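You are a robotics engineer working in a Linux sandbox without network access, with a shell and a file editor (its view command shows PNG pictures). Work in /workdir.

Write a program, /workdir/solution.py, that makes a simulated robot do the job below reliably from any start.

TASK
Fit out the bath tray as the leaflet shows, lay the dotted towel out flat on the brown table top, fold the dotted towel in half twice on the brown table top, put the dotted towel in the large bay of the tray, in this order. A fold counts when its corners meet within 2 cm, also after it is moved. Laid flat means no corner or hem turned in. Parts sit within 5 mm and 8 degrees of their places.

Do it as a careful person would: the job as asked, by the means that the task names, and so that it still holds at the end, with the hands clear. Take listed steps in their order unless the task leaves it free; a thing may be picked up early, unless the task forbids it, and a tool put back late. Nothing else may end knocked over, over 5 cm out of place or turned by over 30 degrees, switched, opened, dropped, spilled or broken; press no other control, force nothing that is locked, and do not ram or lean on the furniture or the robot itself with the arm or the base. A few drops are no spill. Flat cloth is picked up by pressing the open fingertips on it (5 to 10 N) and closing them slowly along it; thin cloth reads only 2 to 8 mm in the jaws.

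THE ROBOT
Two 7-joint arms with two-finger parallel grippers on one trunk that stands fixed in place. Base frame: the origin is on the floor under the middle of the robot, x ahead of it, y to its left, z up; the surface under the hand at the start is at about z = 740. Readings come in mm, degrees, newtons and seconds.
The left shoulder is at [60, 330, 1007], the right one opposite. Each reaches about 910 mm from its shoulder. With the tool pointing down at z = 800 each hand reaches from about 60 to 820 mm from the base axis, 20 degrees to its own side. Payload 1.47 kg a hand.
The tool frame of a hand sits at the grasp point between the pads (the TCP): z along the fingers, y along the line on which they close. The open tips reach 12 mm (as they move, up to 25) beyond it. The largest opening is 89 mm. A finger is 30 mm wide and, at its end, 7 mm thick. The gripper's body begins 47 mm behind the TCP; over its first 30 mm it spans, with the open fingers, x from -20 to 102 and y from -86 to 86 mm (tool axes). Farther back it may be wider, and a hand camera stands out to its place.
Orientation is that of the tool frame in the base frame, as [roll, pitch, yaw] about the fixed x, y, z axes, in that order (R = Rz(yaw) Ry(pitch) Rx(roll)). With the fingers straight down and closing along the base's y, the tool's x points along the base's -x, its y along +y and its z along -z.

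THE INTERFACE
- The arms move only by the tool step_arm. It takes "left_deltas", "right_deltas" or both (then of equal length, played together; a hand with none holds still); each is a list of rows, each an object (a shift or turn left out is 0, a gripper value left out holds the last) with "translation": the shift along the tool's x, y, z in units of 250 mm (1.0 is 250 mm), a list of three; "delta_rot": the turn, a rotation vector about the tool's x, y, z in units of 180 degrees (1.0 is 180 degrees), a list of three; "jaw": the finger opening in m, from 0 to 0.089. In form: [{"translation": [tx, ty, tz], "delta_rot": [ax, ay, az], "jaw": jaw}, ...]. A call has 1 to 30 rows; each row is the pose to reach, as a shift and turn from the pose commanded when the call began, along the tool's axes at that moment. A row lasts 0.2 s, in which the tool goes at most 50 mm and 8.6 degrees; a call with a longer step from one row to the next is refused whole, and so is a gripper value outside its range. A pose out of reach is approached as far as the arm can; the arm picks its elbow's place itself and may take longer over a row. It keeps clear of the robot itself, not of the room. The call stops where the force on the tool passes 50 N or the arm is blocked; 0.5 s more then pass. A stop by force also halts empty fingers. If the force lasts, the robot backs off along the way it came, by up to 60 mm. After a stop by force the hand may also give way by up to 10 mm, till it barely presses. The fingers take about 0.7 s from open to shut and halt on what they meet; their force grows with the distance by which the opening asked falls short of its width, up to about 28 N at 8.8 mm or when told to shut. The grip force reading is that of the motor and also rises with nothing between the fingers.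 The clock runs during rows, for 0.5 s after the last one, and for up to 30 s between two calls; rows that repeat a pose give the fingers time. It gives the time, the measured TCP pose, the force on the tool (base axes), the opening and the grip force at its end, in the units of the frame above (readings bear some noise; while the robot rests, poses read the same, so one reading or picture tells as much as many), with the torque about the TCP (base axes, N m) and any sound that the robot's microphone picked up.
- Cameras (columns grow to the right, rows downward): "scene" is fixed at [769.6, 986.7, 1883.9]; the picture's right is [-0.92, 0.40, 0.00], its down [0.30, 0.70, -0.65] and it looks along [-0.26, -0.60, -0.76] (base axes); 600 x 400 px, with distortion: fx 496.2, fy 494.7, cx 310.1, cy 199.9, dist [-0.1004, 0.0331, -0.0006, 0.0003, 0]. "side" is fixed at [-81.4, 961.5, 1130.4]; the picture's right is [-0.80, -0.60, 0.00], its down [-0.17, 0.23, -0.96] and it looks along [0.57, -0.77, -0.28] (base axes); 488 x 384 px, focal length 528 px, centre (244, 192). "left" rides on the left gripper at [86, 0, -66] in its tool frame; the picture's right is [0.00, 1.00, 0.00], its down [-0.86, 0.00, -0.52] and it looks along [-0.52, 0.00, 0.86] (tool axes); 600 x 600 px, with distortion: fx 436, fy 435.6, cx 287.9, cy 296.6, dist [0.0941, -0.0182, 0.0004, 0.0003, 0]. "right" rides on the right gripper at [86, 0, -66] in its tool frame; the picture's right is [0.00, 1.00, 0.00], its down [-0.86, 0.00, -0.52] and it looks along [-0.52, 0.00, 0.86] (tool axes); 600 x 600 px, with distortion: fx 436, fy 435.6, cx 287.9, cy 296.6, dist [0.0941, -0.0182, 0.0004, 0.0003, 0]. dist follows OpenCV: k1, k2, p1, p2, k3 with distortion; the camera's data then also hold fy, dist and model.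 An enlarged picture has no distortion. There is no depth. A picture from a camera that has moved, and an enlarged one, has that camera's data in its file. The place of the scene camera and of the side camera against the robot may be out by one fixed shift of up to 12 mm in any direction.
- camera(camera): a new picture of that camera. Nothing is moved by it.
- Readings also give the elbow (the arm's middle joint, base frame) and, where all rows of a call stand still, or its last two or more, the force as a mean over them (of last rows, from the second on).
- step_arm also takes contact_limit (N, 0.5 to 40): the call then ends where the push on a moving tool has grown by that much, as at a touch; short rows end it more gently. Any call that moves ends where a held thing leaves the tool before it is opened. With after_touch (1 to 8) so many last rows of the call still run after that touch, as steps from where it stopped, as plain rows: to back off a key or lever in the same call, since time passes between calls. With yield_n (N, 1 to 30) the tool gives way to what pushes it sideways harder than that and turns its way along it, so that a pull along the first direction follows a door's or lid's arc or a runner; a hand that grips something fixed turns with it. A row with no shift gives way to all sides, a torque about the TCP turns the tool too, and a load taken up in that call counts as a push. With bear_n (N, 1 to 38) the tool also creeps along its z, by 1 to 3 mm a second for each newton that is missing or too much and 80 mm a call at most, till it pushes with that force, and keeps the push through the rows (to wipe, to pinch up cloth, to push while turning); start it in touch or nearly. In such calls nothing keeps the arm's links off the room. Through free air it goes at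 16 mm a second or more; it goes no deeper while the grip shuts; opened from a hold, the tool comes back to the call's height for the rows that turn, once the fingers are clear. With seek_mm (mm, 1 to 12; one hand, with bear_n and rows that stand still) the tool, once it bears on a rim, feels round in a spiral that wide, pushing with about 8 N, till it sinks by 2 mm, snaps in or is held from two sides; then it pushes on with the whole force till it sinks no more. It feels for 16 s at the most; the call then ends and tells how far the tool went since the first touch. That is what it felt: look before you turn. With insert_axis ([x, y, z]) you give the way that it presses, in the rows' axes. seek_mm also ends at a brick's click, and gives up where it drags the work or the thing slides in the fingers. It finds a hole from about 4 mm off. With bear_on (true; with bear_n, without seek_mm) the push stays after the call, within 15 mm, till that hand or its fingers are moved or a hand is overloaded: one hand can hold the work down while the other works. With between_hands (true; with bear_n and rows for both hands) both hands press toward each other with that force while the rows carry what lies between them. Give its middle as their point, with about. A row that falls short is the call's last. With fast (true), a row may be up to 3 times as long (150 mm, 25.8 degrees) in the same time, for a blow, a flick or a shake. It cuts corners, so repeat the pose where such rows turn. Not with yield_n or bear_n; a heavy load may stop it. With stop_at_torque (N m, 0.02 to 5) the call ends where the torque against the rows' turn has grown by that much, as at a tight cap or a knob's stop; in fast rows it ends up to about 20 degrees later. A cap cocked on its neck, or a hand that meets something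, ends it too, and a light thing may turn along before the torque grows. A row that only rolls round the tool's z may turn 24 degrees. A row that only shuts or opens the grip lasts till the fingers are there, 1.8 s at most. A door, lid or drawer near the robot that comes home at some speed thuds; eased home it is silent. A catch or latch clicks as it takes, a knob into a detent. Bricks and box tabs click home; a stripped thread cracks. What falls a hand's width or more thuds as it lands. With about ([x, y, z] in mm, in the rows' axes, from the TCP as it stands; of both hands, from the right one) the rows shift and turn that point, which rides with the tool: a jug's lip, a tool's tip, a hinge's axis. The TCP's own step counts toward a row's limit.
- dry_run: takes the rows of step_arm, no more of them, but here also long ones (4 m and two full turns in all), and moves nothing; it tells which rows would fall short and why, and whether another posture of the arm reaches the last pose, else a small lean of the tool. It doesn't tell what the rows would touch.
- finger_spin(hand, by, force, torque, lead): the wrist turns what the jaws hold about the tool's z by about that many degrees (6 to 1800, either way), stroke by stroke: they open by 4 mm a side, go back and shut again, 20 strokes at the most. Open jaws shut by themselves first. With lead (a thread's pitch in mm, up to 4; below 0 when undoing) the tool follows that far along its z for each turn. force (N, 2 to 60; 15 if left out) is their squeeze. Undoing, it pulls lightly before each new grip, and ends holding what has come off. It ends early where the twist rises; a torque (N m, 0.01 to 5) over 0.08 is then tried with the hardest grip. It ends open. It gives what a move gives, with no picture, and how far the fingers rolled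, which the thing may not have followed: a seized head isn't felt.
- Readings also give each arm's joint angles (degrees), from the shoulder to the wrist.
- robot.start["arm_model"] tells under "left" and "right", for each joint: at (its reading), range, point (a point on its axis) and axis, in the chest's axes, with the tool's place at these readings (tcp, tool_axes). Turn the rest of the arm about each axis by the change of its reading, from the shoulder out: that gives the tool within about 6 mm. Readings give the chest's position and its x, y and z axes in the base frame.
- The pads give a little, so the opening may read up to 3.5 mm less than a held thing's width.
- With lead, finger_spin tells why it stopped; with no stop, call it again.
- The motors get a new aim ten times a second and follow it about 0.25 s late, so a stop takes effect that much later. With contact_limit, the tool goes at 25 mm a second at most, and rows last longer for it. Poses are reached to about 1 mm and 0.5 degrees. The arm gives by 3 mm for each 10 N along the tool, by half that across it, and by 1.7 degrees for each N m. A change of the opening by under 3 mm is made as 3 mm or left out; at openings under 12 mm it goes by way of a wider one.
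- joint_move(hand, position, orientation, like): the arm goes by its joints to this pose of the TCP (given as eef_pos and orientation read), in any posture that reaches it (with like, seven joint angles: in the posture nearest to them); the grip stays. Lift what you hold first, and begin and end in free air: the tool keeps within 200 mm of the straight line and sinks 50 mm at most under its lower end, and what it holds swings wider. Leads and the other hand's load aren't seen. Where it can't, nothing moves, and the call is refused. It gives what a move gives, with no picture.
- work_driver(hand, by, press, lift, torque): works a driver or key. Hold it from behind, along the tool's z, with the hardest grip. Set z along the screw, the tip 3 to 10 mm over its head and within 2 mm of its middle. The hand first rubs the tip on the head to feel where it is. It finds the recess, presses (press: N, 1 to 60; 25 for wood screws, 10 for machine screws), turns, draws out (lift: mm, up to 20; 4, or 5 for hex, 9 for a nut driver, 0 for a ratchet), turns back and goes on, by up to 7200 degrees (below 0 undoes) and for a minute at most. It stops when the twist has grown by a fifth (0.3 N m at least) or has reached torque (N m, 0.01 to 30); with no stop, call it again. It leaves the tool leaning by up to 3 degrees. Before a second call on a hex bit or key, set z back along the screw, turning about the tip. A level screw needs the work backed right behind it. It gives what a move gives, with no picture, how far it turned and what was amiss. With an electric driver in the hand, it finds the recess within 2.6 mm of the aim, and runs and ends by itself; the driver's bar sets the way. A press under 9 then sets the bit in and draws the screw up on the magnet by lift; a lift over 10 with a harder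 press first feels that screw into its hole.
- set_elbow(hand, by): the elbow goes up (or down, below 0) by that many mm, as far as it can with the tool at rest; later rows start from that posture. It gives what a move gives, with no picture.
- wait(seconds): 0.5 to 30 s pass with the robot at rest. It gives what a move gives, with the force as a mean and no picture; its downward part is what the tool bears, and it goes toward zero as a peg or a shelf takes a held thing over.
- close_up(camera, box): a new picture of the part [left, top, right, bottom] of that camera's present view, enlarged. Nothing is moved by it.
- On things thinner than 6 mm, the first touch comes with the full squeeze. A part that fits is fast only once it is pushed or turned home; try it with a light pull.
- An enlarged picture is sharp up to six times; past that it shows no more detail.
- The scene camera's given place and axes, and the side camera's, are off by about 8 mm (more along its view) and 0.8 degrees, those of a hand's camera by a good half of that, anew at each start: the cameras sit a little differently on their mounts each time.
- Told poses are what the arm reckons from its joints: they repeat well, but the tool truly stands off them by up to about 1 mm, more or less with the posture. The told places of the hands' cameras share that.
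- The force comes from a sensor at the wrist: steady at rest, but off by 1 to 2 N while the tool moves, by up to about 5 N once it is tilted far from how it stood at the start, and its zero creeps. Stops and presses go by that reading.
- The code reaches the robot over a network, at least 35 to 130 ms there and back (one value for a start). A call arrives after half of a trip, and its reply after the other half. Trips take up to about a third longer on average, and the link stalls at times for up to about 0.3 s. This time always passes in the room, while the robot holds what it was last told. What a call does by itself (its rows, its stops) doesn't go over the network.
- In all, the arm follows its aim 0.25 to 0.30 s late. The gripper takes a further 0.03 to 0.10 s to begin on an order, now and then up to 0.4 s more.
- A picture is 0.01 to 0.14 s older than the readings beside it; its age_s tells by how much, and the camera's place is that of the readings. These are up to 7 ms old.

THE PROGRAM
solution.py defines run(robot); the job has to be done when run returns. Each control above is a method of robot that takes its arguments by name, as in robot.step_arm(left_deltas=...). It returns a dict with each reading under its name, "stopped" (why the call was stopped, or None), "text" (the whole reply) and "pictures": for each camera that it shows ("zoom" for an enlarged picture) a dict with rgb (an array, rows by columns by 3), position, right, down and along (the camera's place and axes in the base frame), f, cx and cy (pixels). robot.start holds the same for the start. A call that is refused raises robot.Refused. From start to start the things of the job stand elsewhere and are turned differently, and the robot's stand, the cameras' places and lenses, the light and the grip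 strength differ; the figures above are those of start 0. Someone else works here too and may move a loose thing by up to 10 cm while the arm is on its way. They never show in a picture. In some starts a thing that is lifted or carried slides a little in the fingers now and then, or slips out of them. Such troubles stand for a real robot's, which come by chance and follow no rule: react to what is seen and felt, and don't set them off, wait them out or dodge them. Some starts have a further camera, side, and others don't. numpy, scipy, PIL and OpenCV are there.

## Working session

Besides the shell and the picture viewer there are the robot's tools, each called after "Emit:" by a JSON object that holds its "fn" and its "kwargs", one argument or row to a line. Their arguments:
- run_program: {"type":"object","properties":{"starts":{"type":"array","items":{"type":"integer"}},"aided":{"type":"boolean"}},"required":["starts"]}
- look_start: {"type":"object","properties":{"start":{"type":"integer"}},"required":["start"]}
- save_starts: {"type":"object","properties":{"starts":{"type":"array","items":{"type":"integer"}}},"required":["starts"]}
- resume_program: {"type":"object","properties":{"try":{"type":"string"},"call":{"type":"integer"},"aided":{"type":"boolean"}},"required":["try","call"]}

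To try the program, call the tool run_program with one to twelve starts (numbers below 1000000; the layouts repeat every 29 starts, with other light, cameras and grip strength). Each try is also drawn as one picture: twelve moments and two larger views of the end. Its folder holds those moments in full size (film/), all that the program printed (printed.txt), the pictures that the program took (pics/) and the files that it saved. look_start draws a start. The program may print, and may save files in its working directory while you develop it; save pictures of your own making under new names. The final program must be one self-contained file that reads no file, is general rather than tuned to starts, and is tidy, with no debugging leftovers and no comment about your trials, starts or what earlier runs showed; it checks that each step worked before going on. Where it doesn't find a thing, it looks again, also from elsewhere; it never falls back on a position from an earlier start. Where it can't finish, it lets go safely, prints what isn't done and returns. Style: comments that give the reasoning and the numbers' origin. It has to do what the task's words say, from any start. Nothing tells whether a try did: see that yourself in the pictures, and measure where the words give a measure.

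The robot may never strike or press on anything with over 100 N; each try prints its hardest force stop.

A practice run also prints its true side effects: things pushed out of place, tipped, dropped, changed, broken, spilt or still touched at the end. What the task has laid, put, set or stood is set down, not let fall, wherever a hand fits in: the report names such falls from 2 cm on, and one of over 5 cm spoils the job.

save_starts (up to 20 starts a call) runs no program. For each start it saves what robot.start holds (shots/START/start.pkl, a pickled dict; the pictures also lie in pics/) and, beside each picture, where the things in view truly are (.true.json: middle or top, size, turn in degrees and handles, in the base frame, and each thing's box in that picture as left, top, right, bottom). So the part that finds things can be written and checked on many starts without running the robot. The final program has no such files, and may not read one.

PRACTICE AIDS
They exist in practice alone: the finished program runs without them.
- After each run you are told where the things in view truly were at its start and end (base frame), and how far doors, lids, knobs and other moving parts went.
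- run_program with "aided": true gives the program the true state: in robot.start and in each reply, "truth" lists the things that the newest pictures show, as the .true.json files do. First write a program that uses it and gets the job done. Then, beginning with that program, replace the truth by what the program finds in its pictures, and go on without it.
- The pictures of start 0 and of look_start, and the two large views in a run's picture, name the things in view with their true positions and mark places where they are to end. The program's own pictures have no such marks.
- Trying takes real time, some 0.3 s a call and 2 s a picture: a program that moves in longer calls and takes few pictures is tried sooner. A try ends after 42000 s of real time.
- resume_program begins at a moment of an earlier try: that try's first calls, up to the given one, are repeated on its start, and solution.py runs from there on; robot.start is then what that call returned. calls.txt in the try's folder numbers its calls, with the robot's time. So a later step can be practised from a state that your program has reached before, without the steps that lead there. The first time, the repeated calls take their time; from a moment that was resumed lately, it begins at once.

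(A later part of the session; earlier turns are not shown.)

```bash
cd /workdir && cat src/i_fold.py
```

```text
# ---------------------------------------------------------------------------------------------
# Spreading, folding and stowing the towel
# ---------------------------------------------------------------------------------------------

# The ways of the folds. A row tells how far the jaws are from their last place and how high, at
# what angle the side hem then leaves them, and the share of the hand's lean toward the cloth.
# Any pull rolls the crease on for good, so the last rows follow the end of a sagging chain.
#
# In the first fold the towel is hung up and draped over the table's edge, its lower half is
# drawn out flat, and the hands come back over it.
DRAPE = np.array([(-60, 60, 30, 0.5), (-87, 190, 65, 0), (-97, 335, 90, 0), (-77, 255, 90, 0),
                  (103, 165, 110, 0), (208, 145, 115, 0), (150, 122, 95, 0), (95, 103, 75, 0),
                  (48, 75, 55, 0.3), (17, 38, 30, 0.7), (2, 9, 0, 1)])
# In the second, the strip is first turned square again; lifting its end then draws the other in.
ARC = np.array([(-182, 18, 10, 0.9), (-182, 140, 45, 0), (-182, 265, 80, 0), (-172, 175, 90, 0),
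                (-132, 148, 100, 0.3), (-70, 108, 115, 0), (-24, 48, 135, 0), (-9, 25, 160, -0.7),
                (-1, 9, 180, -1)])
INSET = 20              # from the table's edge to the hems that a fold lays down
TRAIL_ANGLES = (90, 100, 130, 165, 180)
HANDS = ('right', 'left')       # in the order of a frame's corners
INWARDS = toward([45, -45, 135, 225])

# Where the hands take a corner for the folds. Leaning along its own forearm would flip the right
# wrist over, and leaning straight back would bring the left one up against its shoulder.
NEAR_GRIPS = Tip(20 * LEFTWARD, AHEAD), Tip(np.zeros(2), INWARDS[1])
SIDE_GRIP = Tip(6 * AHEAD, LEFTWARD)


def trail(end, forward, drop, drag):
    """Points for the fingertips that lay down cloth which hangs `drop` below them.

    Its lower end lands while the hand is already moving on, so it trails and is not tucked under.
    """
    marks = ((drop + drag + 25, drop + 35), (0.8 * drop + 0.9 * drag, 0.8 * drop),
             (0.42 * drop + 0.6 * drag, 0.38 * drop), (30 + 0.2 * drag, 27), (0, 7))
    return [at_height(end - back * forward, TABLE + height) for back, height in marks]


def corner_way(hand, heading, points, edges, pitches=0):
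    """Poses through these points, from this heading on, with the tool's x along the edges.

    The fingers point as far down as they then can, but for their pitch toward the tool's y.
    """
    way = []
    for point, edge, (cos, sin) in zip(points, edges, toward(np.zeros(len(points)) + pitches)):
        down = unit(edge * edge[2] - UP)
        along = cos * down + sin * np.cross(down, edge)
        pose = pose_from(point, np.array([edge, np.cross(along, edge), along]).T, heading)
        heading = pose[3]
        way.append(tip_pose(hand, point, heading, pose[4:]))
    return way


def pad_edges(across, forward, angles, tilt=0.7):
    """How the pads' lower edge has to run for a held corner to stay smooth: at 45 to both hems.

    One hem goes `across` to the other hand; the other leaves at these angles from `forward`,
    downward at 90 and backward at 180. A shorter `forward` or a lesser tilt spares the wrist.
    """
    return unit([[*across - cos * forward, tilt * sin] for cos, sin in toward(angles)])


def held_way(grasp, across, forward, points, angles, leans):
    """Poses that carry a corner or the middle of a hem, leaning toward the cloth as it lay."""
    slant = abs(grasp.tip.inward @ across) > 0.5
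    edges = pad_edges(across, slant * forward, angles, slant * 0.7)
    edges *= np.sign(tool_axes(grasp.pose)[:2, 0] @ across)
    return corner_way(grasp.hand, grasp.pose[3], points, edges, -grasp.facing * leans)


def crease_pinch(corner):
    """At the strip's right end, just short of its crease, which stands up as a loop."""
    return Pinch('left', Tip(corner + (SHORT / 2 - 22) * AHEAD, LEFTWARD), 1, 2)


def by_hands(frame, wanted):
    """These corners of the frame, the near and then the far ones, each by the hand on its side."""
    for pair in sorted({k // 2 for k in wanted}):
        yield {HANDS[k % 2]: frame[k] for k in wanted if k // 2 == pair}


class Folder(ClothHands):
    """Each step looks first, does one thing, and gives the step that is to follow.

    The towel is laid out beside the tray with its long hems across. Both folds bring corners
    together at the table's near edge, where the hands can take them by their faces.
    """

    def __init__(self, cell):
        super().__init__(cell)
        self.shunned = []       # places where pinching has led nowhere
        self.kept = []          # pinches that were kept from one laying down to the next
        self.touch_ups = []     # what has been tried since the towel was last laid or folded
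        self.retry = None       # the step to go on with after a trouble
        self.corner = self.find_room()

    def tray_side(self):
        return self.cell.things[TRAY].skin[:, 1].max()

    def find_room(self):
        """Where the flat towel's far right corner had best be, for the hands to do both folds."""
        edge, points = self.cell.table_edge, self.cell.obstacles()
        tree = cKDTree(points[points[:, 2] < TABLE + 30, :2])

        def ease(y):
            right, left = map(Tip, grid([edge + INSET], (y, y + LONG)), INWARDS)
            grasps = [('right', right, NEAR_GRIPS[0], -1), ('left', left, NEAR_GRIPS[1], -1),
                      ('right', right, SIDE_GRIP, -1, 2)]
            strain = crease_pinch(np.array([edge - 30, y])).strain
            return sum(self.grasp_for(*each).lean for each in grasps) - 3 * strain - y / 15

        def room(corner):
            towel = corner + grid(np.linspace(-SHORT, 0, 30), np.linspace(0, LONG, 30))
            return min(corner[0] - SHORT - edge, tree.query(towel)[0].min() / 2 - 10, INSET + 5)

        # It may come to lie 20 farther right than meant; the table ends 800 left of the tray.
        ys = self.tray_side() + np.arange(60, 360, 20)
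        y = ys[1 + np.argmax(np.convolve([ease(y) for y in ys], (1, 1), 'valid'))]
        return max(grid(edge + SHORT + np.arange(0, 40, 3), [y]), key=room)

    # Spreading ---------------------------------------------------------------------------------

    def promise(self, pinch):
        tried = sum(norm(place - pinch.tip.place) < 55 for place in self.shunned)
        return pinch.tip.score - 0.4 * tried

    def merit(self, pair):
        """How much two pinches promise: most do two true corners with a long hem between them."""
        left, right = (self.cell.pose(pinch.hand) if pinch.hand in self.holds else pinch.pose
                       for pinch in pair)
        line = (left - right)[:2]
        swing = wrap(angle_of(line) - 90)
        if norm(line) < 170 or abs(swing) > 120:
            return -np.inf
        merit = min(norm(line), 300) / 600 - abs(swing) / 900 - 0.8 * (norm(line) > LONG + 10)
        for pinch in pair:
            if pinch.hand not in self.holds:
                tip, to_other = pinch.tip, -SIDE[pinch.hand] * unit(line)
                merit += self.promise(pinch)
                if tip.hems is not None:
                    merit += (tip.hems @ to_other > 0.85) @ [0.5, -0.3]
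                # Turning to the hang should not wind the cloth round.
                twist = wrap(angle_of(tip.inward) - angle_of(to_other))
                merit -= abs(pinch.pose[3] - 180 * SIDE[pinch.hand] - swing - twist) / 600
        return merit

    def choose(self, tips):
        """Pinches for the empty hands; a single one if no two hands can take it at once."""
        options = {}
        for hand in SIDE:
            pinches = (Pinch(hand, tip, facing) for tip in tips for facing in (1, -1))
            options[hand] = ([self.holds[hand]] if hand in self.holds
                             else list(filter(self.can_pinch, pinches)))
        best = max(itertools.product(*options.values()), key=self.merit, default=None)
        if best and self.merit(best) > -1:
            # The near one first: it can then lean out from under the other's forearm.
            return sorted((pinch for pinch in best if pinch.hand not in self.holds),
                          key=lambda pinch: pinch.pose[0])
        singles = options['left'] + options['right']
        if self.holds or not singles:
            raise Trouble('the towel offers no place to take it by')
        return [max(singles, key=self.promise)]

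    def stretch(self):
        """Hang the towel between the hands and part them till it is taut; gives the span."""
        cell = self.cell
        poses = {hand: cell.pose(hand) for hand in SIDE}
        left, right = (fingertips(pose) for pose in poses.values())
        apart, swing = norm((left - right)[:2]), wrap(angle_of(left - right) - 90)
        span = min(apart - 10, 330)
        start, top = (left + right) / 2, at_height(self.corner + [-260, LONG / 2], TABLE + 330)
        ways = {hand: [] for hand in SIDE}
        for share, rise in ((0, 0.25), (0.25, 0.65), (0.5, 0.9), (0.75, 1), (1, 1)):
            middle = start + (top - start) * [share, share, rise]
            half = toward(90 + (1 - share) * swing) * (apart + rise * (span - apart)) / 2
            for hand, pose in poses.items():
                heading = pose[3] + share * (180 * SIDE[hand] - pose[3])
                ways[hand].append(tip_pose(hand, middle + [*SIDE[hand] * half, 0], heading))
        self.carry(kept_apart(ways), 45)
        cell.glide({hand: shifted(way[-1], [0, SIDE[hand] * (440 - span) / 2, 0])
                    for hand, way in ways.items()}, step=5, contact_limit=2.5)
        return norm(fingertips(cell.pose('left')) - fingertips(cell.pose('right')))

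    def lay(self, span, drop, drag, facings=None):
        """Go from the hang down and ahead to where the far hem is to lie."""
        def ways(hand, shift):
            side = SIDE[hand]
            end = self.corner + shift + [-0.7 * BITE, 0.7 * BITE + span * (side > 0)]
            # Dragging draws the near hem out; the hands keep 180 from the robot's middle.
            points = trail(end, AHEAD, drop, min(drag, end[0] - drop - 205))
            for swing, lean in itertools.product((1, 0.6), (0, 12, 24)):    # away from the leaflet
                edges = np.eye(3)[[0] * len(points)]
                if facings:
                    edges = facings[hand] * pad_edges(-side * LEFTWARD, swing * AHEAD, TRAIL_ANGLES)
                way = corner_way(hand, 180 * side, points, edges)
                way[2:] = [tip_pose(hand, point, pose[3], pose[4:] + lean * AHEAD)
                           for point, pose in zip(points[2:], way[2:])]
                if self.is_clear(hand, way, 14):
                    yield way

        shifts = ([0, 0], [-8, 10], [10, -10], [-16, 25], [30, 0], [-30, 45], [-45, 70])
        plans = ({hand: next(ways(hand, shift), None) for hand in SIDE} for shift in shifts)
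        self.carry(self.first_clear(plan for plan in plans if all(plan.values())), 35)

    def lay_open(self, span):
        """Lay it by a diagonal or a short hem, so that its other two corners lie open.

        By a diagonal, the half that hung toward the robot ends on top. The hand whose long hem
        runs along that half keeps its hold, and the other is to take that hem's far end.
        """
        keeper, drop = 'right', LONG - 25
        if span > LONG - 50:
            keeper, drop = min(HANDS, key=lambda hand: self.holds[hand].long_side), 245
        self.lay(span - 10, drop, min(self.corner[0] - self.cell.table_edge - drop - 50, 30))
        pinch, freed = self.holds[keeper], [OTHER[keeper]]
        if pinch.tip.hems is None and span < 430 or self.kept.count(pinch) == 2:
            freed.append(keeper)
        self.kept.append(pinch)
        self.shunned = [self.cell.place(freed[0])[:2]]
        for hand in freed:
            self.let_go(hand, SIDE[hand] * LEFTWARD)

    def draw_out(self, hand):
        """Lift the towel with one hand, and lay it down at its full length along the table."""
        cell = self.cell
        if self.holds.pop(OTHER[hand], None):
            cell.grip(OPEN, OTHER[hand])
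        cell.park(OTHER[hand])
        pose, outward = cell.pose(hand), SIDE[hand] * LEFTWARD
        roll = np.clip(wrist_roll(hand, pose), -150, 150)

        def with_roll(point):
            heading = angle_of(point - shoulder(hand)) + SIDE[hand] * (180 + roll)
            return tip_pose(hand, point, heading)

        end = np.array([self.corner[0] - 190, self.tray_side() + 330]) + 235 * outward
        ways = self.first_clear({hand: list(map(with_roll, trail(end, outward, 390, drag)))}
                                for drag in (20, -50, -110))
        cell.travel(hand, with_roll(at_height(fingertips(pose), TABLE + 430)))
        self.carry(ways, 45)
        self.centre = end - 210 * outward
        self.let_go(hand, outward)

    def put_down(self):
        """Leave the towel to the hand that more surely has a corner."""
        self.draw_out(max(self.holds, key=lambda hand: self.holds[hand].tip.score))

    def spread(self, corners=()):
        """Take the towel by two points, or by these near corners, and lay it down anew.

        The span between the hands tells which points they were.
        """
        cell = self.cell
        tips = [Tip(corner.bite(max(corner.missing - 3, 0)), corner.inward) for corner in corners]
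        grasps = self.near_grasps(tips) if tips else ()
        if grasps and all(grasp.lean for grasp in grasps):
            self.take_by_faces(tips, grasps)
        else:
            pinches = self.choose(tips or self.overview().tips())
            self.shunned += [pinch.tip.place for pinch in pinches]
            self.take(*pinches)
        self.shunned, self.touch_ups = [], []
        self.centre = self.corner + [-SHORT / 2, LONG / 2]
        facings = {hand: pinch.long_side or np.sign(
            cell.axes(hand)[:, 0] @ (cell.place(OTHER[hand]) - cell.place(hand)))
            for hand, pinch in self.holds.items()}
        span = self.stretch() if len(self.holds) == 2 else 0
        # Between the jaws a short hem spans about 270, a long one 360 and a diagonal 440.
        if 320 < span < 400:
            self.lay(span - 1, SHORT - 0.7 * BITE, 100, facings)
            # If it does not lie flat now, one of these two was no true corner.
            self.shunned = [cell.place(hand)[:2] for hand in SIDE] * 3
            for hand, side in SIDE.items():
                self.let_go(hand, unit(AHEAD + side * LEFTWARD))
            return self.smooth
        if span > 235:
            self.lay_open(span)
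        else:
            self.put_down()
        return self.spread

    def smooth(self):
        """See to the corners and pull out wrinkles; fold the towel once it lies flat."""
        cloth, done = self.overview(), self.touch_ups
        frame = self.unrolled(cloth.frame(), SHORT)
        turned_in = [k for k in range(4) if frame[k].missing > 7.5]
        slacks = [SHORT, SHORT, LONG, LONG] - cloth.sides()
        if slacks.max() > 50 or cloth.area < 0.88 * LONG * SHORT:
            return self.unfold if cloth.measures(SHORT / 2, LONG) else self.spread
        if turned_in and all(done.count(k) < 2 for k in turned_in):
            done += turned_in
            for corners in by_hands(frame, turned_in):
                self.iron(corners, depth=np.clip(40 + 2 * max(
                    corner.missing for corner in corners.values()), 55, 95))
        elif turned_in or slacks[:2].max() > 18 or cloth.area < 0.95 * LONG * SHORT:
            # What strokes don't bring out is tucked under; taken by its near hem, it turns over.
            return self.spread(frame[:2])
        elif slacks[2:].max() > 10 and done.count('tug') < 3:
            done.append('tug')
            right, left = frame[:2] if slacks[2] > slacks[3] else frame[2:]
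            # 10 mm past taut and back, so that the cloth does not snap back.
            pulls = np.outer(slacks[2:].max() + [10, 3], unit(left.place - right.place)) / 2
            self.slide({'right': right, 'left': left}, {'right': -pulls, 'left': pulls})
        else:
            return self.fold(frame[:2])
        return self.smooth

    # Folding -----------------------------------------------------------------------------------

    def unrolled(self, frame, depth):
        """An overhanging hem droops and so seems short; the far side tells where it ends."""
        for near, far in zip(frame[:2], frame[2:]):
            if near.place[0] < self.cell.table_edge - 15:
                near.place[0] = min(near.place[0], far.place[0] - depth + 3)
        return frame

    def near_grasps(self, corners):
        """For the flat towel's near corners; sliding them out also squares them with the edge."""
        right, left = (corner.place for corner in corners)
        middle, grasps = max((right + left)[1] / 2, self.corner[1] + LONG / 2 - 20), []
        for hand, corner, inward, grip in zip(HANDS, corners, INWARDS, NEAR_GRIPS):
            place = np.array([corner.place[0], middle + SIDE[hand] * norm(left - right) / 2])
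            scoop = self.grasp_for(hand, Tip(place, inward), grip, -1)
            near = scoop.lean and norm(scoop.corner.place - corner.place) < 130
            grasps.append(scoop if near else self.fitting(hand, corner, -1, 1))
        return grasps

    def clear_way(self, hand, ways):
        return self.first_clear({hand: way} for way in ways)[hand]

    def stray(self, hand, mate):
        """Look how far from its expected place the corner below this hand has come to lie."""
        return np.array([*Cloth(self.cell.look(hand), mate.place, 130).stray(mate), 0])

    def fold(self, corners):
        """Take the near corners, turn the far half under, and lay them on that half's corners."""
        places = grid([self.cell.table_edge + INSET], self.corner[1] + np.array([1, LONG - 1]))
        mates = dict(zip(HANDS, map(Tip, places, INWARDS)))
        ahead, height, angles, shares = DRAPE.T

        def ways(grasp):
            # The rows are for jaws 16 from the hem; a deeper bite shrinks them about the crease.
            x, y = mates[grasp.hand].place + [SHORT / 2, grasp.jaws[1]]
            scale = (SHORT / 2 - grasp.jaws[0]) / (SHORT / 2 - 16)
            x = x + scale * (ahead + 16 - SHORT / 2)
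            # The hands keep 185 from the robot's middle, and if need be lean off the leaflet.
            points = np.c_[np.maximum(x, 185), y + 0 * x, TABLE + LAYER + scale * height]
            for away, lean in itertools.product((0, 15, 30), (45, 30, 15, 0)):
                leans = np.maximum(lean * shares, away * (ahead > 100))
                yield held_way(grasp, -SIDE[grasp.hand] * LEFTWARD, AHEAD, points,
                               np.minimum(angles, 115 - away), leans)

        self.take_by_faces(corners, self.near_grasps(corners))
        way = {hand: self.clear_way(hand, ways(self.holds[hand])) for hand in HANDS}
        self.carry({hand: poses[:-3] for hand, poses in way.items()})
        self.centre = places.mean(0) + SHORT / 4 * AHEAD
        strays = {hand: self.stray(hand, mate) for hand, mate in mates.items()}
        self.carry({hand: [shifted(pose, strays[hand]) for pose in poses[-3:]]
                    for hand, poses in way.items()}, 20)
        self.retry = self.fold_again
        self.withdraw({hand: -grasp.tip.inward for hand, grasp in self.holds.items()})
        return self.fold_again

    def fold_again(self):
        """Fold the strip's right end over: its corners in one hand, its crease in the other."""
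        cell, top = self.cell, TABLE + 2 * LAYER
        cloth = self.overview(440, top)
        if not cloth.measures(SHORT / 2, LONG):
            return self.unfold
        corner = Tip(self.unrolled(cloth.frame(), SHORT / 2)[0].place, INWARDS[0])
        grasp = self.grasp_for('right', corner, SIDE_GRIP, -1, 2)
        self.take_by_faces([corner], [grasp, crease_pinch(grasp.tip.place - SIDE_GRIP.place)], top)
        right, left = (self.holds[hand] for hand in HANDS)
        # The other end is drawn in as far as the tray allows, for the right hand has to get there.
        mate = Tip(np.array([cell.table_edge + INSET + 20, max(85, self.tray_side() + 235)]),
                   INWARDS[1])
        aside, height, angles, shares = ARC.T
        points = mate.place + SIDE_GRIP.place + np.outer(aside - right.jaws[1], LEFTWARD)
        points[:2, 1] += np.array([1, 0.5]) * (right.tip.bite(right.bite)[1] - 8 - points[0, 1])
        points = at_height(points, top + height)
        # The pinch has gathered some 8 mm of the hem between the hands, and holds it farther in.
        beside = points + np.c_[left.tip.place[0] - right.tip.place[0] - 8 + 0 * aside,
                                (left.jaws - right.jaws)[1] * toward(angles) * [1, -1]]
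        rights = self.clear_way('right', (held_way(
            right, AHEAD, LEFTWARD, points, angles, lean * shares) for lean in (45, 35, 25, 15, 0)))
        lefts = held_way(left, AHEAD, LEFTWARD, beside, angles, np.interp(angles, (90, 135), (0, -30)))
        # Leaning, the right wrist would meet the left forearm; so it waits till the left is done.
        ways = self.first_clear([{'right': [*rights[:-2], shifted(rights[-3], [8, 0, 0])],
                                  'left': [*lefts[:-2], lefts[-1]]}])
        self.carry({hand: way[:-3] for hand, way in ways.items()})
        self.centre = mate.place + [SHORT / 4, -LONG / 4]
        stray = self.stray('right', mate)
        self.carry({hand: [shifted(pose, stray) for pose in way[-3:]]
                    for hand, way in ways.items()}, 20)
        self.retry = self.stow
        self.withdraw({'left': LEFTWARD})
        cell.park('left')
        self.carry({'right': [shifted(pose, stray) for pose in rights[-2:]]}, 20)
        self.withdraw({'right': LEFTWARD})
        cell.park('right')
        end = mate.place + stray[:2] + (SHORT / 2 - 30) * AHEAD
        self.iron({'left': Tip(end, -LEFTWARD)}, top + 2 * LAYER, left.bite + 28)
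        return self.stow

    def unfold(self):
        """A pinch with both fingers on the cloth takes the top layer alone; the rest falls open."""
        frame = self.overview(440).frame()
        pinches = [Pinch('right', Tip(corner.bite(depth), corner.inward, free=0), facing, 2)
                   for depth in (30, 60) for corner in frame for facing in (-1, 1)]
        self.take(next(filter(self.can_pinch, pinches), pinches[0]))
        self.put_down()
        return self.spread

    # Stowing -----------------------------------------------------------------------------------

    def swivel(self, middle, goal, angle, top):
        """Press the open fingertips on the folded towel and turn it from this angle to along x."""
        cell = self.cell
        cell.park('left')
        start, end = (np.array([*place, top + tip_length(70), heading, 0, 0])
                      for place, heading in ((middle, angle - 90), (goal, -90)))
        cell.travel('right', shifted(start, 70 * UP), 70)
        press = (self.touch('right', start, 70, 25) - start)[:3] - 2.5 * UP
        start, end = shifted(start, press), shifted(end, press)
        moved = shifted(start, (end - start)[:3])
        self.first_clear([{'right': [start, moved, end]}], 70)
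        cell.move({'right': [start, start, moved, end, end, shifted(end, 20 * UP)]}, step=9)
        cell.move({'right': shifted(end, 100 * UP)})
        self.centre = goal

    def stow(self):
        """Turn the second fold's crease to the table's edge, take it there, and lay it in the bay.

        Held by the middle of that stiff edge the towel hangs flat, and as it is trailed in over
        the tray's near wall, its corners come last and cannot be tucked under.
        """
        cell, top = self.cell, TABLE + 4 * LAYER
        cloth = self.overview(340, top)
        crosswise = cloth.measures(SHORT / 2, LONG / 2)
        if not crosswise and not cloth.measures(LONG / 2, SHORT / 2):
            return self.unfold
        places = np.array([corner.place for corner in cloth.frame()])
        angle = angle_of(((-1, 1, -1, 1) if crosswise else (-1, -1, 1, 1)) @ places)
        if abs(angle) > 10:
            goal = np.maximum(places.mean(0), (cell.table_edge + 125, self.tray_side() + 155))
            self.swivel(places.mean(0), goal, angle, top)
            return self.stow
        corner, crease = Tip(places[1], INWARDS[1]), Tip((places[0] - places[1]) / 2, toward(angle))
        cell.view_tray()
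        grasp, tray = self.grasp_for('right', corner, crease, -1, 2), cell.things[TRAY]
        floor = tray.world(BAY_FLOOR)
        lift = [tip_pose('right', at_height(grasp.tip.bite(ahead), TABLE + height), grasp.pose[3],
                         share * grasp.lean * crease.inward)
                for ahead, height, share in ((55, 60, 0.5), (100, 150, 0), (150, 305, 0))]

        def way_in(lean):
            """Down outside of the wall and round its rim. A sharp bend at the jaws would stay
            and fan the layers out, so a hand that has no room to lean lets go higher up."""
            marks = ((-152, 300, 0), (-152, 190, 0), (-85, 170, 0), (-10, 115, 0.3),
                     (40, 68, 0.7), (99 - grasp.jaws[0], 46 - 0.6 * lean, 1))
            way = [tip_pose('right', floor + tray.axes @ [ahead, -6, height], wrap(tray.yaw) - 90,
                            -share * lean * tray.axes[:2, 0]) for ahead, height, share in marks]
            return {'right': [*way, backed_off(way[-1], 70)]}

        way = self.first_clear(map(way_in, (35, 25, 15, 0)), 26)['right']
        self.take_by_faces([corner], [grasp], top)
        self.carry({'right': lift + way[:-1]})
        self.centre, self.retry, self.touch_ups, self.holds = floor[:2], self.inspect, [], {}
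        cell.grip(26, 'right')
        cell.move({'right': way[-1]}, step=12)
        return self.inspect

    def inspect(self):
        """The folded towel has to lie whole within the bay."""
        tray = self.cell.things[TRAY]
        floor = tray.world(BAY_FLOOR)
        top = floor[2] + 4 * LAYER
        cloth = self.overview(400, top)
        if not 0.2 < cloth.area / (LONG * SHORT) < 0.31:
            return self.unfold
        beyond = abs(tray.local(at_height(cloth.outline, top)) - BAY_FLOOR)[:, :2] - BAY_SIZE / 2
        if beyond.max() < 4:
            return None
        self.slide({'right': Tip(self.centre - 34 * AHEAD, AHEAD)},
                   {'right': [floor[:2] - self.centre]}, top)
        return self.inspect

    def recover(self):
        """Let go of what lies on the table, lay down what still hangs, and draw back."""
        cell = self.cell
        self.holds = {hand: pinch for hand, pinch in self.holds.items() if self.has_cloth(hand)}
        with contextlib.suppress(*TROUBLES):
            for hand in SIDE:
                if cell.place(hand)[2] < TABLE + 80:
                    self.holds.pop(hand, None)
                    cell.grip(max(cell.opening(hand), 30), hand)
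                    back = backed_off(cell.pose(hand), 50)
                    cell.glide({hand: [back, lifted_to(back, TABLE + 150)]})
            if self.holds:
                self.put_down()
            for hand in SIDE:
                cell.park(hand)
        if not self.holds:
            with contextlib.suppress(Trouble):
                cell.straighten()

    def run(self):
        """Go from step to step; if one keeps leading nowhere, shake the towel out and begin anew.

        Tells if the towel is stowed. One pass takes some 15 steps, so there is room for three.
        """
        step, repeats = self.spread, 0
        self.recover()
        for _ in range(45):
            self.retry = step
            try:
                following = step()
            except TROUBLES as trouble:
                print(f'Trying again: {trouble}.')
                following, repeats = self.retry, repeats + 3
                self.recover()
            if following is None:
                return True
            repeats = repeats + 1 if following == step else 0
            if repeats >= 10:
                following, repeats = self.spread if step == self.unfold else self.unfold, 0
            step = following
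        self.recover()
        return False
```

```bash
cd /workdir && cat src/g_cloth.py && cat tools/dev.py exp/r.py exp/g1.py exp/b2.py exp/r5.py
```

```text
# ---------------------------------------------------------------------------------------------
# Reading the towel
#
# Its dots stand in 30 rows parallel to the short hems, 13.7 apart both ways, every other row set
# off by half. Places on the cloth are (along the long hem, along the short hem) from a corner.
# A fold cuts through dots and a hem never does, which tells a corner from a mere point.
# ---------------------------------------------------------------------------------------------

LONG, SHORT = 410.0, 320.0
HALF_PITCH = 6.83
GLARE = 1.5             # by how much the white cloth's outline seems to lie outside its hem


class CornerPattern:
    """The dots round a corner; the row along its short hem is a full one or an offset one."""

    def __init__(self, offset):
        steps = grid(range(-3, 10, 2), range(10))
        steps = steps[((steps[:, 0] // 2 + steps[:, 1] + offset) % 2 == 1) & (steps.sum(1) < 11)]
        dots = HALF_PITCH * steps[np.argsort(steps.max(1) + steps.sum(1) / 2)]
        self.dots = dots[dots.min(1) > 0]
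        self.left_out = dots[(dots[:, 0] > 0) & (dots[:, 1] == 0)][:2]  # the hem would cut them
        self.beyond = dots[(dots[:, 0] < 0) & (dots[:, 1] > 0)][:5]

    def carry(self, found, places):
        """Where places on the cloth lie, going by the nearest of the dots found so far."""
        known = np.c_[self.dots[:found.shape[1]], np.ones(found.shape[1])]
        shares = []
        for place in places:
            weights = np.exp(-norm(known[:, :2] - place) / 9)
            shares.append([*place, 1] @ np.linalg.pinv(known * weights[:, None]) * weights)
        return np.array(shares) @ found

    def hems(self, found):
        """What a millimetre along either hem comes to on the table."""
        known = self.dots[:found.shape[1]]
        return np.linalg.pinv(known - known.mean(0)) @ found


class Tip:
    """A place to take the towel by. A true corner has `hems`: its long and its short one's way."""

    def __init__(self, place, inward, hems=None, score=1.0, free=1.0):
        self.place, self.inward, self.hems = place, unit(inward), hems
        self.score = score      # how surely it is a corner
        self.free = free        # the share of bare table round it
        self.missing = 0.0      # by how much the cloth falls short of it
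        self.is_sideways = abs(self.inward[1]) > 0.9

    def bite(self, depth):
        return self.place + depth * self.inward

    def moved(self, shift):
        return Tip(self.place + shift, self.inward)


class Cloth:
    """The towel as one view shows it."""

    def __init__(self, view, centre, radius, z=TABLE + 3, covers=()):
        self.plan = plan = Plan(view, centre[:2] - radius, centre[:2] + radius, z, 0.6, covers)
        dots = dots_of(plan).astype(np.uint8)
        self.dots = plan.low + cv2.connectedComponentsWithStats(dots)[3][1:] * plan.step
        near = plan.seen & (cv2.distanceTransform(1 - dots, cv2.DIST_L2, 3) * plan.step < 13)
        red, blue = np.moveaxis(plan.tones[..., :2] + plan.tones[..., 2:], -1, 0)
        brightest = cv2.dilate(blur(blue, 1), disc(6 / plan.step))
        # The tray's floor can be as bright as the cloth, but is as warm in colour as the table;
        # white comes out about 0.4 cooler, and the dots more still.
        cool = near * blur(blue - red, 1)
        self.white = (cool > 0.18) & (blue > np.maximum(brightest - 0.5, 0.3))
        self.mask = self.white | (cool > 0.45)
        solid = cv2.morphologyEx(self.mask.astype(np.uint8), cv2.MORPH_CLOSE, disc(3))
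        contours, _ = cv2.findContours(cv2.morphologyEx(solid, cv2.MORPH_OPEN, disc(3)),
                                       cv2.RETR_EXTERNAL, cv2.CHAIN_APPROX_NONE)
        contour = max(contours, key=cv2.contourArea, default=np.zeros((1, 1, 2), np.int32))
        self.area = cv2.contourArea(contour) * plan.step ** 2
        self.outline = plan.low + contour[:, 0] * plan.step
        inner_sight = cv2.erode(plan.seen.astype(np.uint8), disc(5), borderValue=0)
        self.cut = self.share(inner_sight, self.outline[None])[0] < 0.5

    def share(self, mask, points):
        return sample(mask.astype(np.float32), (points - self.plan.low) / self.plan.step)

    def match(self, pattern):
        """Try every three neighbouring dots as the first three of a corner.

        The pattern has to go on from them inward, and to end at both hems with a white margin.
        """
        tree = cKDTree(self.dots)
        near = tree.query(self.dots, 7)[1]
        found = np.vstack([self.dots[near[:, [0, *pair]]]
                           for pair in itertools.permutations(range(1, 7), 2)])
        fit, weights = 0, 1 / pattern.dots[3:].sum(1)
        for place, weight in zip(pattern.dots[3:], weights / weights.sum()):
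            guess = pattern.carry(found, [place])
            miss, index = tree.query(guess)
            found = np.hstack([found, np.where(miss[..., None] < 4.5, self.dots[index], guess)])
            fit = fit + weight * np.clip(1.4 - miss[:, 0] / 4, 0, 1)

        def beside_hems(mask, inset, line):
            return np.minimum(*[self.share(mask, pattern.carry(found, places)).mean(1)
                                for places in (grid([inset], line), grid(line, [inset]))])

        margin = beside_hems(self.white, 2.0, np.arange(3, 46, 2))
        free = beside_hems(self.plan.seen & ~self.mask, -5, np.arange(0, 30, 2))
        left_out = self.share(self.white, pattern.carry(found, pattern.left_out + [0, 2])).mean(1)
        goes_on = (tree.query(pattern.carry(found, pattern.beyond))[0] < 3).mean(1)
        hems = pattern.hems(found[:, :7])
        most, least = np.linalg.svd(hems, compute_uv=False).T
        regular = np.clip(2 * least - 0.6, 0, 1) * np.clip(4.6 - 3 * most, 0, 1)
        scores = fit * regular * margin * (0.5 + 0.5 * left_out) * np.minimum(1.2 - goes_on, 1)
        places = pattern.carry(found, [(0, 0)])[:, 0]
        return [Tip(places[k], hems[k].sum(0), unit(hems[k]), scores[k], free[k])
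                for k in np.flatnonzero(scores > 0.62)]

    def corners(self):
        """The true corners that lie open, on the table or on other cloth; the surest first."""
        corners = []
        if len(self.dots) > 12:
            matches = self.match(CornerPattern(0)) + self.match(CornerPattern(1))
            for corner in sorted(matches, key=lambda corner: -corner.score - corner.free):
                if all(norm(corner.place - other.place) > 20 for other in corners):
                    corners.append(corner)
        return corners

    def tips(self):
        """Corners that can be taken alone, then the outline's other sharp points."""
        tips = [corner for corner in self.corners() if corner.free > 0.8]
        arms = unit([np.roll(self.outline, way * 42, 0) - self.outline for way in (1, -1)])
        inward = unit(arms.sum(0))
        convex = self.share(self.mask, (self.outline + 8 * inward)[None])[0] > 0.5
        whole = ~(self.cut | np.roll(self.cut, 20) | np.roll(self.cut, -20))
        sharpness = np.where(convex & whole, (arms[0] * arms[1]).sum(1), -1)
        for k in np.argsort(-sharpness)[:np.sum(sharpness > -0.75)]:
            if all(norm(self.outline[k] - other.place) > 30 for other in tips):
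                tips.append(Tip(self.outline[k], inward[k], score=0.2 + 0.2 * sharpness[k]))
        return tips

    def box(self):
        """The corners of the least rectangle round it: near right, near left, far right, far left."""
        points = cv2.boxPoints(cv2.minAreaRect(self.outline.astype(np.float32))).astype(float)
        return np.array([max(points, key=lambda point: point @ way) for way in grid((-1, 1), (-1, 1))])

    def frame(self):
        """The same four as the hems give them, whatever has become of the corners themselves.

        Each is where the two sides' lines cross, fitted over 90 mm beside what is missing.
        """
        box, frame = self.box(), []
        for k, corner in enumerate(box):
            axes = unit(box[[k ^ 1, k ^ 2]] - corner)
            local, fits = (self.outline - corner) @ axes.T, []
            start = np.clip(1.5 * norm(local).min() + 8, 30, 90)
            for along, across in (local.T, local.T[::-1]):
                side = (abs(along - start - 45) < 45) & (across < 0.5 * along + 10)
                fits.append(np.polyfit(along[side], across[side], 1) if side.sum() > 30 else (0, 30))
            (slope_a, offset_a), (slope_b, offset_b) = fits
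            crossing = np.linalg.solve([[-slope_a, 1], [1, -slope_b]], [offset_a, offset_b])
            frame.append(Tip(corner + (crossing + GLARE) @ axes, axes.sum(0)))
            frame[k].missing = norm(self.outline - frame[k].place).min()
        return frame

    def stray(self, corner):
        """How far the outline's corner is from where it was; nothing if it is out of sight.

        Its very tip may stand up and so seem displaced, so the hems next to it have the last word.
        """
        axes = toward(angle_of(corner.inward) + np.array([-45, 45]))
        local = (self.outline[~self.cut] - corner.place) @ axes.T
        local = local[norm(local) < 100]
        point = min(local, key=sum, default=np.full(2, 99))
        if norm(point) > 58:
            return np.zeros(2)
        beside = local - point
        sides = (abs(beside[:, ::-1] - 26) < 14) & (abs(beside) < 10)
        return (point + [np.median(across[side]) if side.sum() > 12 else 0
                         for across, side in zip(beside.T, sides.T)]) @ axes

    def onto_side(self, tip, nearest):
        """The tip, moved along y onto the side hem as that runs for 60 mm from x = nearest on."""
        local = self.outline[~self.cut] - tip.place
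        ahead, aside = local[(abs(local + tip.place - [nearest + 30, tip.place[1]]) < (30, 40)).all(1)].T
        if len(ahead) < 40 or np.ptp(ahead) < 25:
            raise Trouble('the towel has moved')
        slope = np.clip(np.polyfit(ahead, aside, 1)[0], -0.15, 0.15)
        return tip.moved([0, np.median(aside - slope * ahead) + GLARE * np.sign(tip.inward[1])])

    def is_at(self, place):
        return self.share(self.mask | ~self.plan.seen, (place + grid(*[(-8, 0, 8)] * 2))[None]).mean() > 0.3

    def sides(self):
        """The lengths of the frame's right, left, near and far side."""
        places = np.array([corner.place for corner in self.frame()])
        return norm(places[[0, 1, 0, 2]] - places[[2, 3, 1, 3]])

    def measures(self, depth, width):
        """Tells if it is about that deep (along x) and wide."""
        return abs(self.sides() - np.repeat((depth, width), 2)).max() < 30

# ---- development logging (never part of the final file)
import os as _os, sys as _sys, time as _time, pickle as _pickle, traceback as _tb
START = int(_os.getcwd().split('start')[-1].split('_')[0]) if 'start' in _os.getcwd() else 0
_log = open('log.txt', 'w', buffering=1); _D = dict(n=0, truth=None, t0=_time.time(), t=0, views=0, cell=None)
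np.set_printoptions(precision=1, suppress=True, linewidth=250)
_NAMES = {'bottle stand': STAND, 'blue soap dish': DISH, 'yuzu soap': SOAP, 'small body wash bottle': GREEN, 'small conditioner bottle': PLAIN, 'small shampoo bottle': ORANGE, 'cypress bath tray': TRAY}
def _s(a):
    if isinstance(a, Thing): return f'<{a.shape.name} {_s(a.centre)} y{a.yaw:.1f} t{np.degrees(np.arccos(np.clip(a.axes[2,2],-1,1))):.1f} s{a.score:.2f}>'
    if isinstance(a, (Solid, Bottle)): return a.name
    if isinstance(a, Tip): return f'<{"pt" if a.hems is None else "C" + "-+"[int(np.linalg.det(a.hems) > 0)]} {a.place[0]:.0f},{a.place[1]:.0f} a{angle_of(a.inward):.0f} s{a.score:.2f} f{a.free:.1f}>'
    if isinstance(a, Pinch): return f'{a.hand}:[{_s(a.tip)},{a.facing:.0f}] {a.opening:.0f}'
    if isinstance(a, Scoop): return f'{a.hand}:S[{_s(a.tip)},{a.facing:.0f}] l{a.lean} b{a.bite:.0f}'
    if isinstance(a, View): return f'view{a.number}'
    if isinstance(a, np.ndarray): return f'array{a.shape}' if a.size > 24 else _s(a.tolist())
    if isinstance(a, (list, tuple)): return '[' + ','.join(_s(x) for x in a) + ']'
    if isinstance(a, dict): return '{' + ','.join(f'{_s(k)}:{_s(v)}' for k, v in a.items()) + '}'
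    if isinstance(a, (float, np.floating)): return f'{a:.1f}'
    return str(a)[:300] if not isinstance(a, str) else a
def print(*a): _log.write(f'[{_D["n"]} {_D["t"]:.0f}s {_time.time()-_D["t0"]:.0f}r] ' + ' '.join(_s(x) for x in a) + '\n')
def true(name):
    for t in _D['truth'] or ():
        if t['name'] == name or _NAMES.get(t['name']) is name: return t
def _tr(shape):
    t = true(shape)
    return f"true{_s(t['centre'])} y{t['yaw']+90} t{t['tilt']}" if t else ''
def _wrap(owner, name, after=None, quiet=False):
    f = getattr(owner, name)
    def g(self, *a, **k):
        if not quiet: print('>', name, *a, *([k] if k else []))
        r = f(self, *a, **k)
        if after: after(self, r, *a, **k)
        return r
    setattr(owner, name, g)
def _called(self, r, control, **k):
    _D['n'] += 1; _D['t'] = r.get('time_s', _D['t']); _D['cell'] = self
    if r.get('truth'): _D['truth'] = r['truth']
    if _time.time() - _D['t0'] > globals().get('LIMIT', 900): raise RuntimeError('dev time limit')
    if control != 'camera':
        hs = [h for h in SIDE if h + '_deltas' in k or k.get('hand') == h]
        print('  .', control[:5], *[f"{h[0]}{len(k.get(h+'_deltas',[]))} {_s(self.pose(h))} F{_s(self.force(h))} w{self.opening(h)} g{self.readings[h+'_finger_force']:.0f} q{[round(v) for v in self.readings[h+'_joint angles']]}".replace(', ', ',') for h in hs])
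        for h in getattr(self, 'loads', ()):
            t = true(self.loads[h].shape)
            if t: print('  . load off', (np.array(t['centre']) - self.load_at(h, self.pose(h)).centre) @ self.axes(h), 'tilt', t['tilt'])
    if r.get('stopped'): print('  . stopped:', r['stopped'][:90])
    if 'seek_mm' in k: print('  seek:', r['text'][-260:].replace(chr(10), ' '))
def _looked(self, v, hand):
    v.number = _D['views']; _D['views'] += 1
    _os.makedirs('views', exist_ok=True)
    pic = dict(v.picture); pic['rgb'] = cv2.imencode('.png', pic['rgb'])[1]
    _pickle.dump(dict(pic=pic, hand=hand, pos=self.place(hand), rot=self.axes(hand), w=self.opening(hand), mount=v.camera.mount, tones=v.camera.table_tones, truth=_D['truth'], n=_D['n'],
                      things={k.name: (t.centre, t.axes) for k, t in self.things.items()}, loads={h: (t.shape.name, t.centre, t.axes) for h, t in self.loads.items()}), open(f'views/{v.number}.pkl', 'wb'))
    print('  look', hand, v)
def save_state(cell):
    _pickle.dump(dict(cams={h: (c.mount, c.table_tones) for h, c in cell.cameras.items()}, things={k.name: (t.centre, t.axes) for k, t in cell.things.items()}, leaflet=cell.leaflet, heap=cell.heap, edge=cell.table_edge), open('state.pkl', 'wb'))
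def load_state(cell, f):
    s = _pickle.load(open(f, 'rb')); by = {k.name: k for k in _NAMES.values()}
    for h, (m, t) in s['cams'].items(): cell.cameras[h].mount, cell.cameras[h].table_tones = m, t
    cell.things = {by[n]: Thing(by[n], *v) for n, v in s['things'].items()}; cell.leaflet, cell.heap, cell.table_edge = s['leaflet'], s['heap'], s['edge']
_wrap(Arms, 'call', _called, True); _wrap(Cell, 'look', _looked, True)
_wrap(Cell, 'recheck', lambda s, r, v, k: print('  recheck', r, s.things[k], _tr(k)), True)
_wrap(Cell, 'matches', lambda s, r, v, k, rests: print('  matches', k, r[:4], _tr(k)), True)
_wrap(Cell, 'examine', lambda s, r, k, p: print('  examined', k, s.things.get(k), _tr(k)))
_wrap(Cell, 'survey', lambda s, r: (save_state(s), print('surveyed', {h: c.mount for h, c in s.cameras.items()}, 'edge', s.table_edge, 'leaflet', s.leaflet[[0, 29], :2], *[f'\n      {_s(t)} {_tr(k)}' for k, t in s.things.items()])))
for _n in ('pick', 'set_down', 'insert', 'plan_tipping', 'recover'): _wrap(Fitter, _n)
_wrap(Fitter, 'lower', lambda s, r, *a: print('  lowered to', r), True)
_wrap(Fitter, 'fit_out', lambda s, r: (save_state(s.cell), print('FITTED')), True)
_wrap(Fitter, 'is_seated', lambda s, r, step: print('SEATED' if r else 'NOT SEATED', s.seat(*step), _tr(step[0])), True)
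_confirm = confirm
def confirm(view, guess, radius, covers=(), freedom=RESTING, least=0.6):
    t = _confirm(view, guess, radius, covers, freedom, least)
    if freedom is not RESTING or least in (0.1, 0.4): print('  confirm', view, t, 'shift', t.centre - guess.centre, _tr(t.shape))
    return t
def _tw():
    t = true('dotted towel'); return f"{_s(np.array(t['own_corners']).astype(int))} open {t['lies_open']} top {t.get('top_z')} " + str({k: v for k, v in t.items() if k not in ('name', 'centre', 'corners', 'own_corners', 'lies_open', 'top_z', 'box')} or '') if t else ''
_wrap(Folder, 'overview', lambda s, r, *a: print('TOP', r.plan.view, f'area {r.area / LONG / SHORT:.3f}', _tw(), 'frame', np.array([t.place for t in r.frame()]).round().astype(int), 'sides', r.sides().round().astype(int), 'blunt', [round(t.missing) for t in r.frame()], 'tips', r.tips()[:4]), True)
_wrap(Folder, 'close_on', lambda s, r, p: print('PINCHED', {p.hand: s.cell.opening(p.hand)}))
_wrap(Folder, 'stretch', lambda s, r: print('STRETCHED', r, {h: s.cell.opening(h) for h in s.holds}), True)
_wrap(Folder, 'find_room', lambda s, r: (save_state(s.cell), print('ROOM', r, r - [s.cell.table_edge + SHORT, s.cell.things[TRAY].centre[1] + 143])), True)
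for _n in ('take', 'take_by_faces', 'withdraw', 'let_go', 'recover', 'spread', 'smooth', 'iron', 'slide', 'draw_out', 'lay_open', 'fold', 'fold_again', 'unfold', 'stow', 'swivel', 'inspect'): _wrap(Folder, _n)
#HOOKS
_run = run
def run(robot):
    _D['truth'] = robot.start.get('truth')
    try: _run(robot)
    except Exception: print(_tb.format_exc()); _sys.stdout.write('EXC\n')
    print('END')


# ---- resume experiment helpers
def resumed(robot, run):
    cell = Cell(robot); load_state(cell, f'/workdir/runs/{run}_start{START}/state.pkl'); f = Folder(cell); f.folds = 0
    f.centre = np.array(true('dotted towel')['centre'][:2], float); return cell, f
def peek(cell, tag):
    for cam in ('scene', 'left', 'right'):
        cell.call('camera', camera=cam)
        if true('dotted towel'): break
    print('PEEK', tag, _tw())
def tcorners(): return np.array(true('dotted towel')['own_corners'], float)
def stroke(cell, hand, place, inward, gap, start=60, end=-15, step=12):
    ps = [Pinch(hand, Tip(place, inward), fc, 36) for fc in (1, -1)]
    p = min(ps, key=lambda p: abs(p.pose[3] - cell.pose(hand)[3]) + 1000 * (1 - p.inward @ p.tip.inward)); h = p.pose[3]
    P = lambda d, z: tip_pose(hand, at_height(p.tip.bite(d), TABLE + z), h)
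    cell.travel(hand, P(13, 120), 0); cell.look(hand)
    cell.move({hand: [P(start, 20), P(start, gap)]}); cell.move({hand: [P(end, gap)]}, step=step); cell.move({hand: [P(end, 30), P(13, 120)]}); cell.look(hand)
def _hung(self):
    for h in self.holds: self.cell.look(h)
    self.cell.call('camera', camera='side' if 'side' in _pickle.load(open(f'/workdir/shots/{START}/start.pkl', 'rb'))['pictures'] else 'scene'); print('PEEK hung', _tw())
def closeups(f, places, z=5):
    for p in places: f.cell.look_at('left', at_height(p, TABLE + z), 200, 180, 15)
def calibrate_left(cell):
    keep = dict(cell.things); cell.look('left'); cell.look_from('left', *LOOKOUTS['left'][0]); shapes = [k for k in (DISH, SOAP, GREEN, ORANGE) if true(k)]
    for k in shapes: cell.things[k] = Thing(k, true(k)['centre'], turn(UP * (true(k)['yaw'] + 90)))
    cell.calibrate('left', cell.circle_over('left', cell.things[DISH].centre, 290), shapes); cell.things = keep; print('PEEK mount', str(cell.cameras['left'].mount.round(3).tolist())); save_state(cell)
def pk(cell, tag):
    for cam in ('side', 'scene'):
        try: pic = cell.call('camera', camera=cam)['pictures'][cam]
        except Trouble: continue
        t = true('dotted towel')
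        if t:
            d = np.array(t['centre']) - pic['position']; u, v = (pic['f'] * (d @ pic[k]) / (d @ pic['along']) + pic[c] for k, c in (('right', 'cx'), ('down', 'cy'))); r = pic['f'] * ZOOM / norm(d); H, W = pic['rgb'].shape[:2]
            try: z = cell.call('close_up', camera=cam, box=[int(max(u - r, 0)), int(max(v - r, 0)), int(min(u + r, W)), int(min(v + r, H))])['pictures']['zoom']['rgb']
            except Trouble: continue
            cv2.imwrite(f'z_{tag}_{cam}.png', z[..., ::-1]); return
ZOOM = 220
def old_trail(hand, end, way, drop, heading, base=TABLE, thick=8, extra=60):
    marks = [(drop + extra + 25, drop + 30), (drop * .8 + extra * .6, .8 * drop), (0.42 * drop + extra * .3, 0.38 * drop), (25, thick + 14), (0, thick)]
    return [tip_pose(hand, at_height(end - back * way, base + h), heading) for back, h in marks]
def touch(cell, hand, pose):
    cell.glide({hand: shifted(pose, -4 * UP)}, step=3.5, contact_limit=3)
    p = lifted_to(pose, cell.place(hand)[2] + 0.3 * max(cell.force(hand)[2], 0)); print('PEEK touch', p[2] - tip_length(cell.opening(hand)) - TABLE); return p
def near_heading(cell, hand, point, angle, period=180):
    hs = [in_range(hand, [*at_height(point, TABLE), angle + k, 0, 0]) for k in range(0, 360, period)]
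    ok = [p for p in hs if abs(wrist_roll(hand, p)) < 155 and clearance(shifted(p, 25 * UP), 40, cell.obstacles()) > 5] or hs
    return min((p[3] for p in ok), key=lambda h: abs(h - cell.pose(hand)[3]))
def tug(cell, pts, by):
    line = unit(pts['left'] - pts['right']); P = {}
    for h in SIDE:
        P[h] = tip_pose(h, at_height(pts[h], TABLE), near_heading(cell, h, pts[h], angle_of(line), 90)); cell.travel(h, shifted(P[h], 60 * UP), 0)
    cell.move({h: shifted(P[h], 12 * UP) for h in SIDE})
    P = {h: shifted(touch(cell, h, P[h]), -2 * UP) for h in SIDE}
    cell.move({h: [shifted(P[h], [*line * SIDE[h] * d / 2, z]) for d, z in ((0, 0), (0, 0), (by, 0), (by, 0), (by, 0), (by - 6, 0), (by - 6, 0), (by - 6, 8), (by - 6, 16))] for h in SIDE}, step=9)
    cell.move({h: shifted(cell.pose(h), 70 * UP) for h in SIDE})
def iron(cell, hand, tip, start=52, press=1.8):
    h = near_heading(cell, hand, tip.place, angle_of(tip.inward) + 90); P = tip_pose(hand, at_height(tip.bite(start), TABLE), h)
    cell.travel(hand, shifted(P, 60 * UP), 0); cell.move({hand: shifted(P, 12 * UP)}); P = shifted(touch(cell, hand, P), -press * UP)
    ops = np.r_[0, np.arange(12, 61, 12), 60]
    cell.play({hand: [shifted(P, [*-tip.inward * o / 2, tip_length(o) - tip_length(0)]) for o in ops]}, ops)
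    cell.move({hand: shifted(cell.pose(hand), 110 * UP)}); cell.look(hand)
def pats(cell, spots, height):
    ways = {h: [tip_pose(h, at_height(p, height + z), cell.pose(h)[3]) for p in ps for z in (35, 8, 0, 0, 35)] for h, ps in spots.items()}
    cell.move(ways, opening=0)
def pin_stroke(cell, hand, tip, pin, press=0.4):
    o = OTHER[hand]; P = {}
    for h, pt in ((o, pin), (hand, tip.bite(55))):
        P[h] = tip_pose(h, at_height(pt, TABLE), near_heading(cell, h, pt, angle_of(tip.inward) + 90)); cell.travel(h, shifted(P[h], 60 * UP), 0)
    cell.move({h: shifted(P[h], 12 * UP) for h in SIDE})
    P = {h: touch(cell, h, P[h]) for h in SIDE}; cell.look(hand)
    for out in (25, 40, 70):
        cell.move({o: [shifted(P[o], -3.5 * UP)], hand: [shifted(P[hand], [*-tip.inward * out, -press])]}, step=7); cell.look(hand)
    cell.move({h: shifted(cell.pose(h), 70 * UP) for h in SIDE}); cell.look(hand); peek(cell, 'stroked')


# ---- hooks for plan G
def _corners(): return np.array(true('dotted towel')['own_corners']).astype(int)
def _who(): return [f.name for f in _tb.extract_stack()]
def _peek(self, tag, hand=None):
    self.cell.look(hand or 'right'); print('PEEK', tag, _corners(), {h: fingertips(self.cell.pose(h)).round().astype(int) for h in self.holds})
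    if PICS: pk(self.cell, f'{_D["n"]}{tag}')
_carry = Folder.carry
def carry(self, ways, step=30):
    long = len(list(ways.values())[0]) > 3 and {'fold', 'fold_again', 'stow'} & set(_who())
    if long: _peek(self, 'held')
    if long and PICS > 1 and 'stow' not in _who():
        for k in range(len(ways['right'])):
            _carry(self, {h: w[k:k + 1] for h, w in ways.items()}, step); _peek(self, 'way')
        return
    _carry(self, ways, step)
    if step == 20: _peek(self, 'laid')
Folder.carry = carry
_withdraw = Folder.withdraw
def withdraw(self, outwards):
    _withdraw(self, outwards); _peek(self, 'let')
Folder.withdraw = withdraw
_stray = Cloth.stray
def stray(self, corner):
    s = _stray(self, corner); print('  stray', s, 'mate', corner.place + s, _corners()); return s
Cloth.stray = stray
_side = Cloth.onto_side
def onto_side(self, tip, nearest):
    s = _side(self, tip, nearest); print('  side', s.place, s.place - tip.place, _corners()); return s
Cloth.onto_side = onto_side
_overview = Folder.overview
def overview(self, height=520, *a):
    cloth = _overview(self, height, *a)
    if height < 500: print('  tops', [c for c in cloth.corners() if c.score > 0.7])
    return cloth
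Folder.overview = overview
Folder.probe = lambda self, tag: _peek(self, tag)
PICS = 0
LIMIT, PICS = 5600, 0
def run(robot):
    cell, f = resumed(robot, RUN)
    step = getattr(f, FIRST)
    for _ in range(8):
        step = step()
        if step is None or step in (f.spread, f.unfold): break
RUN, FIRST, PICS, ZOOM = '038', 'smooth', 1, 260
```

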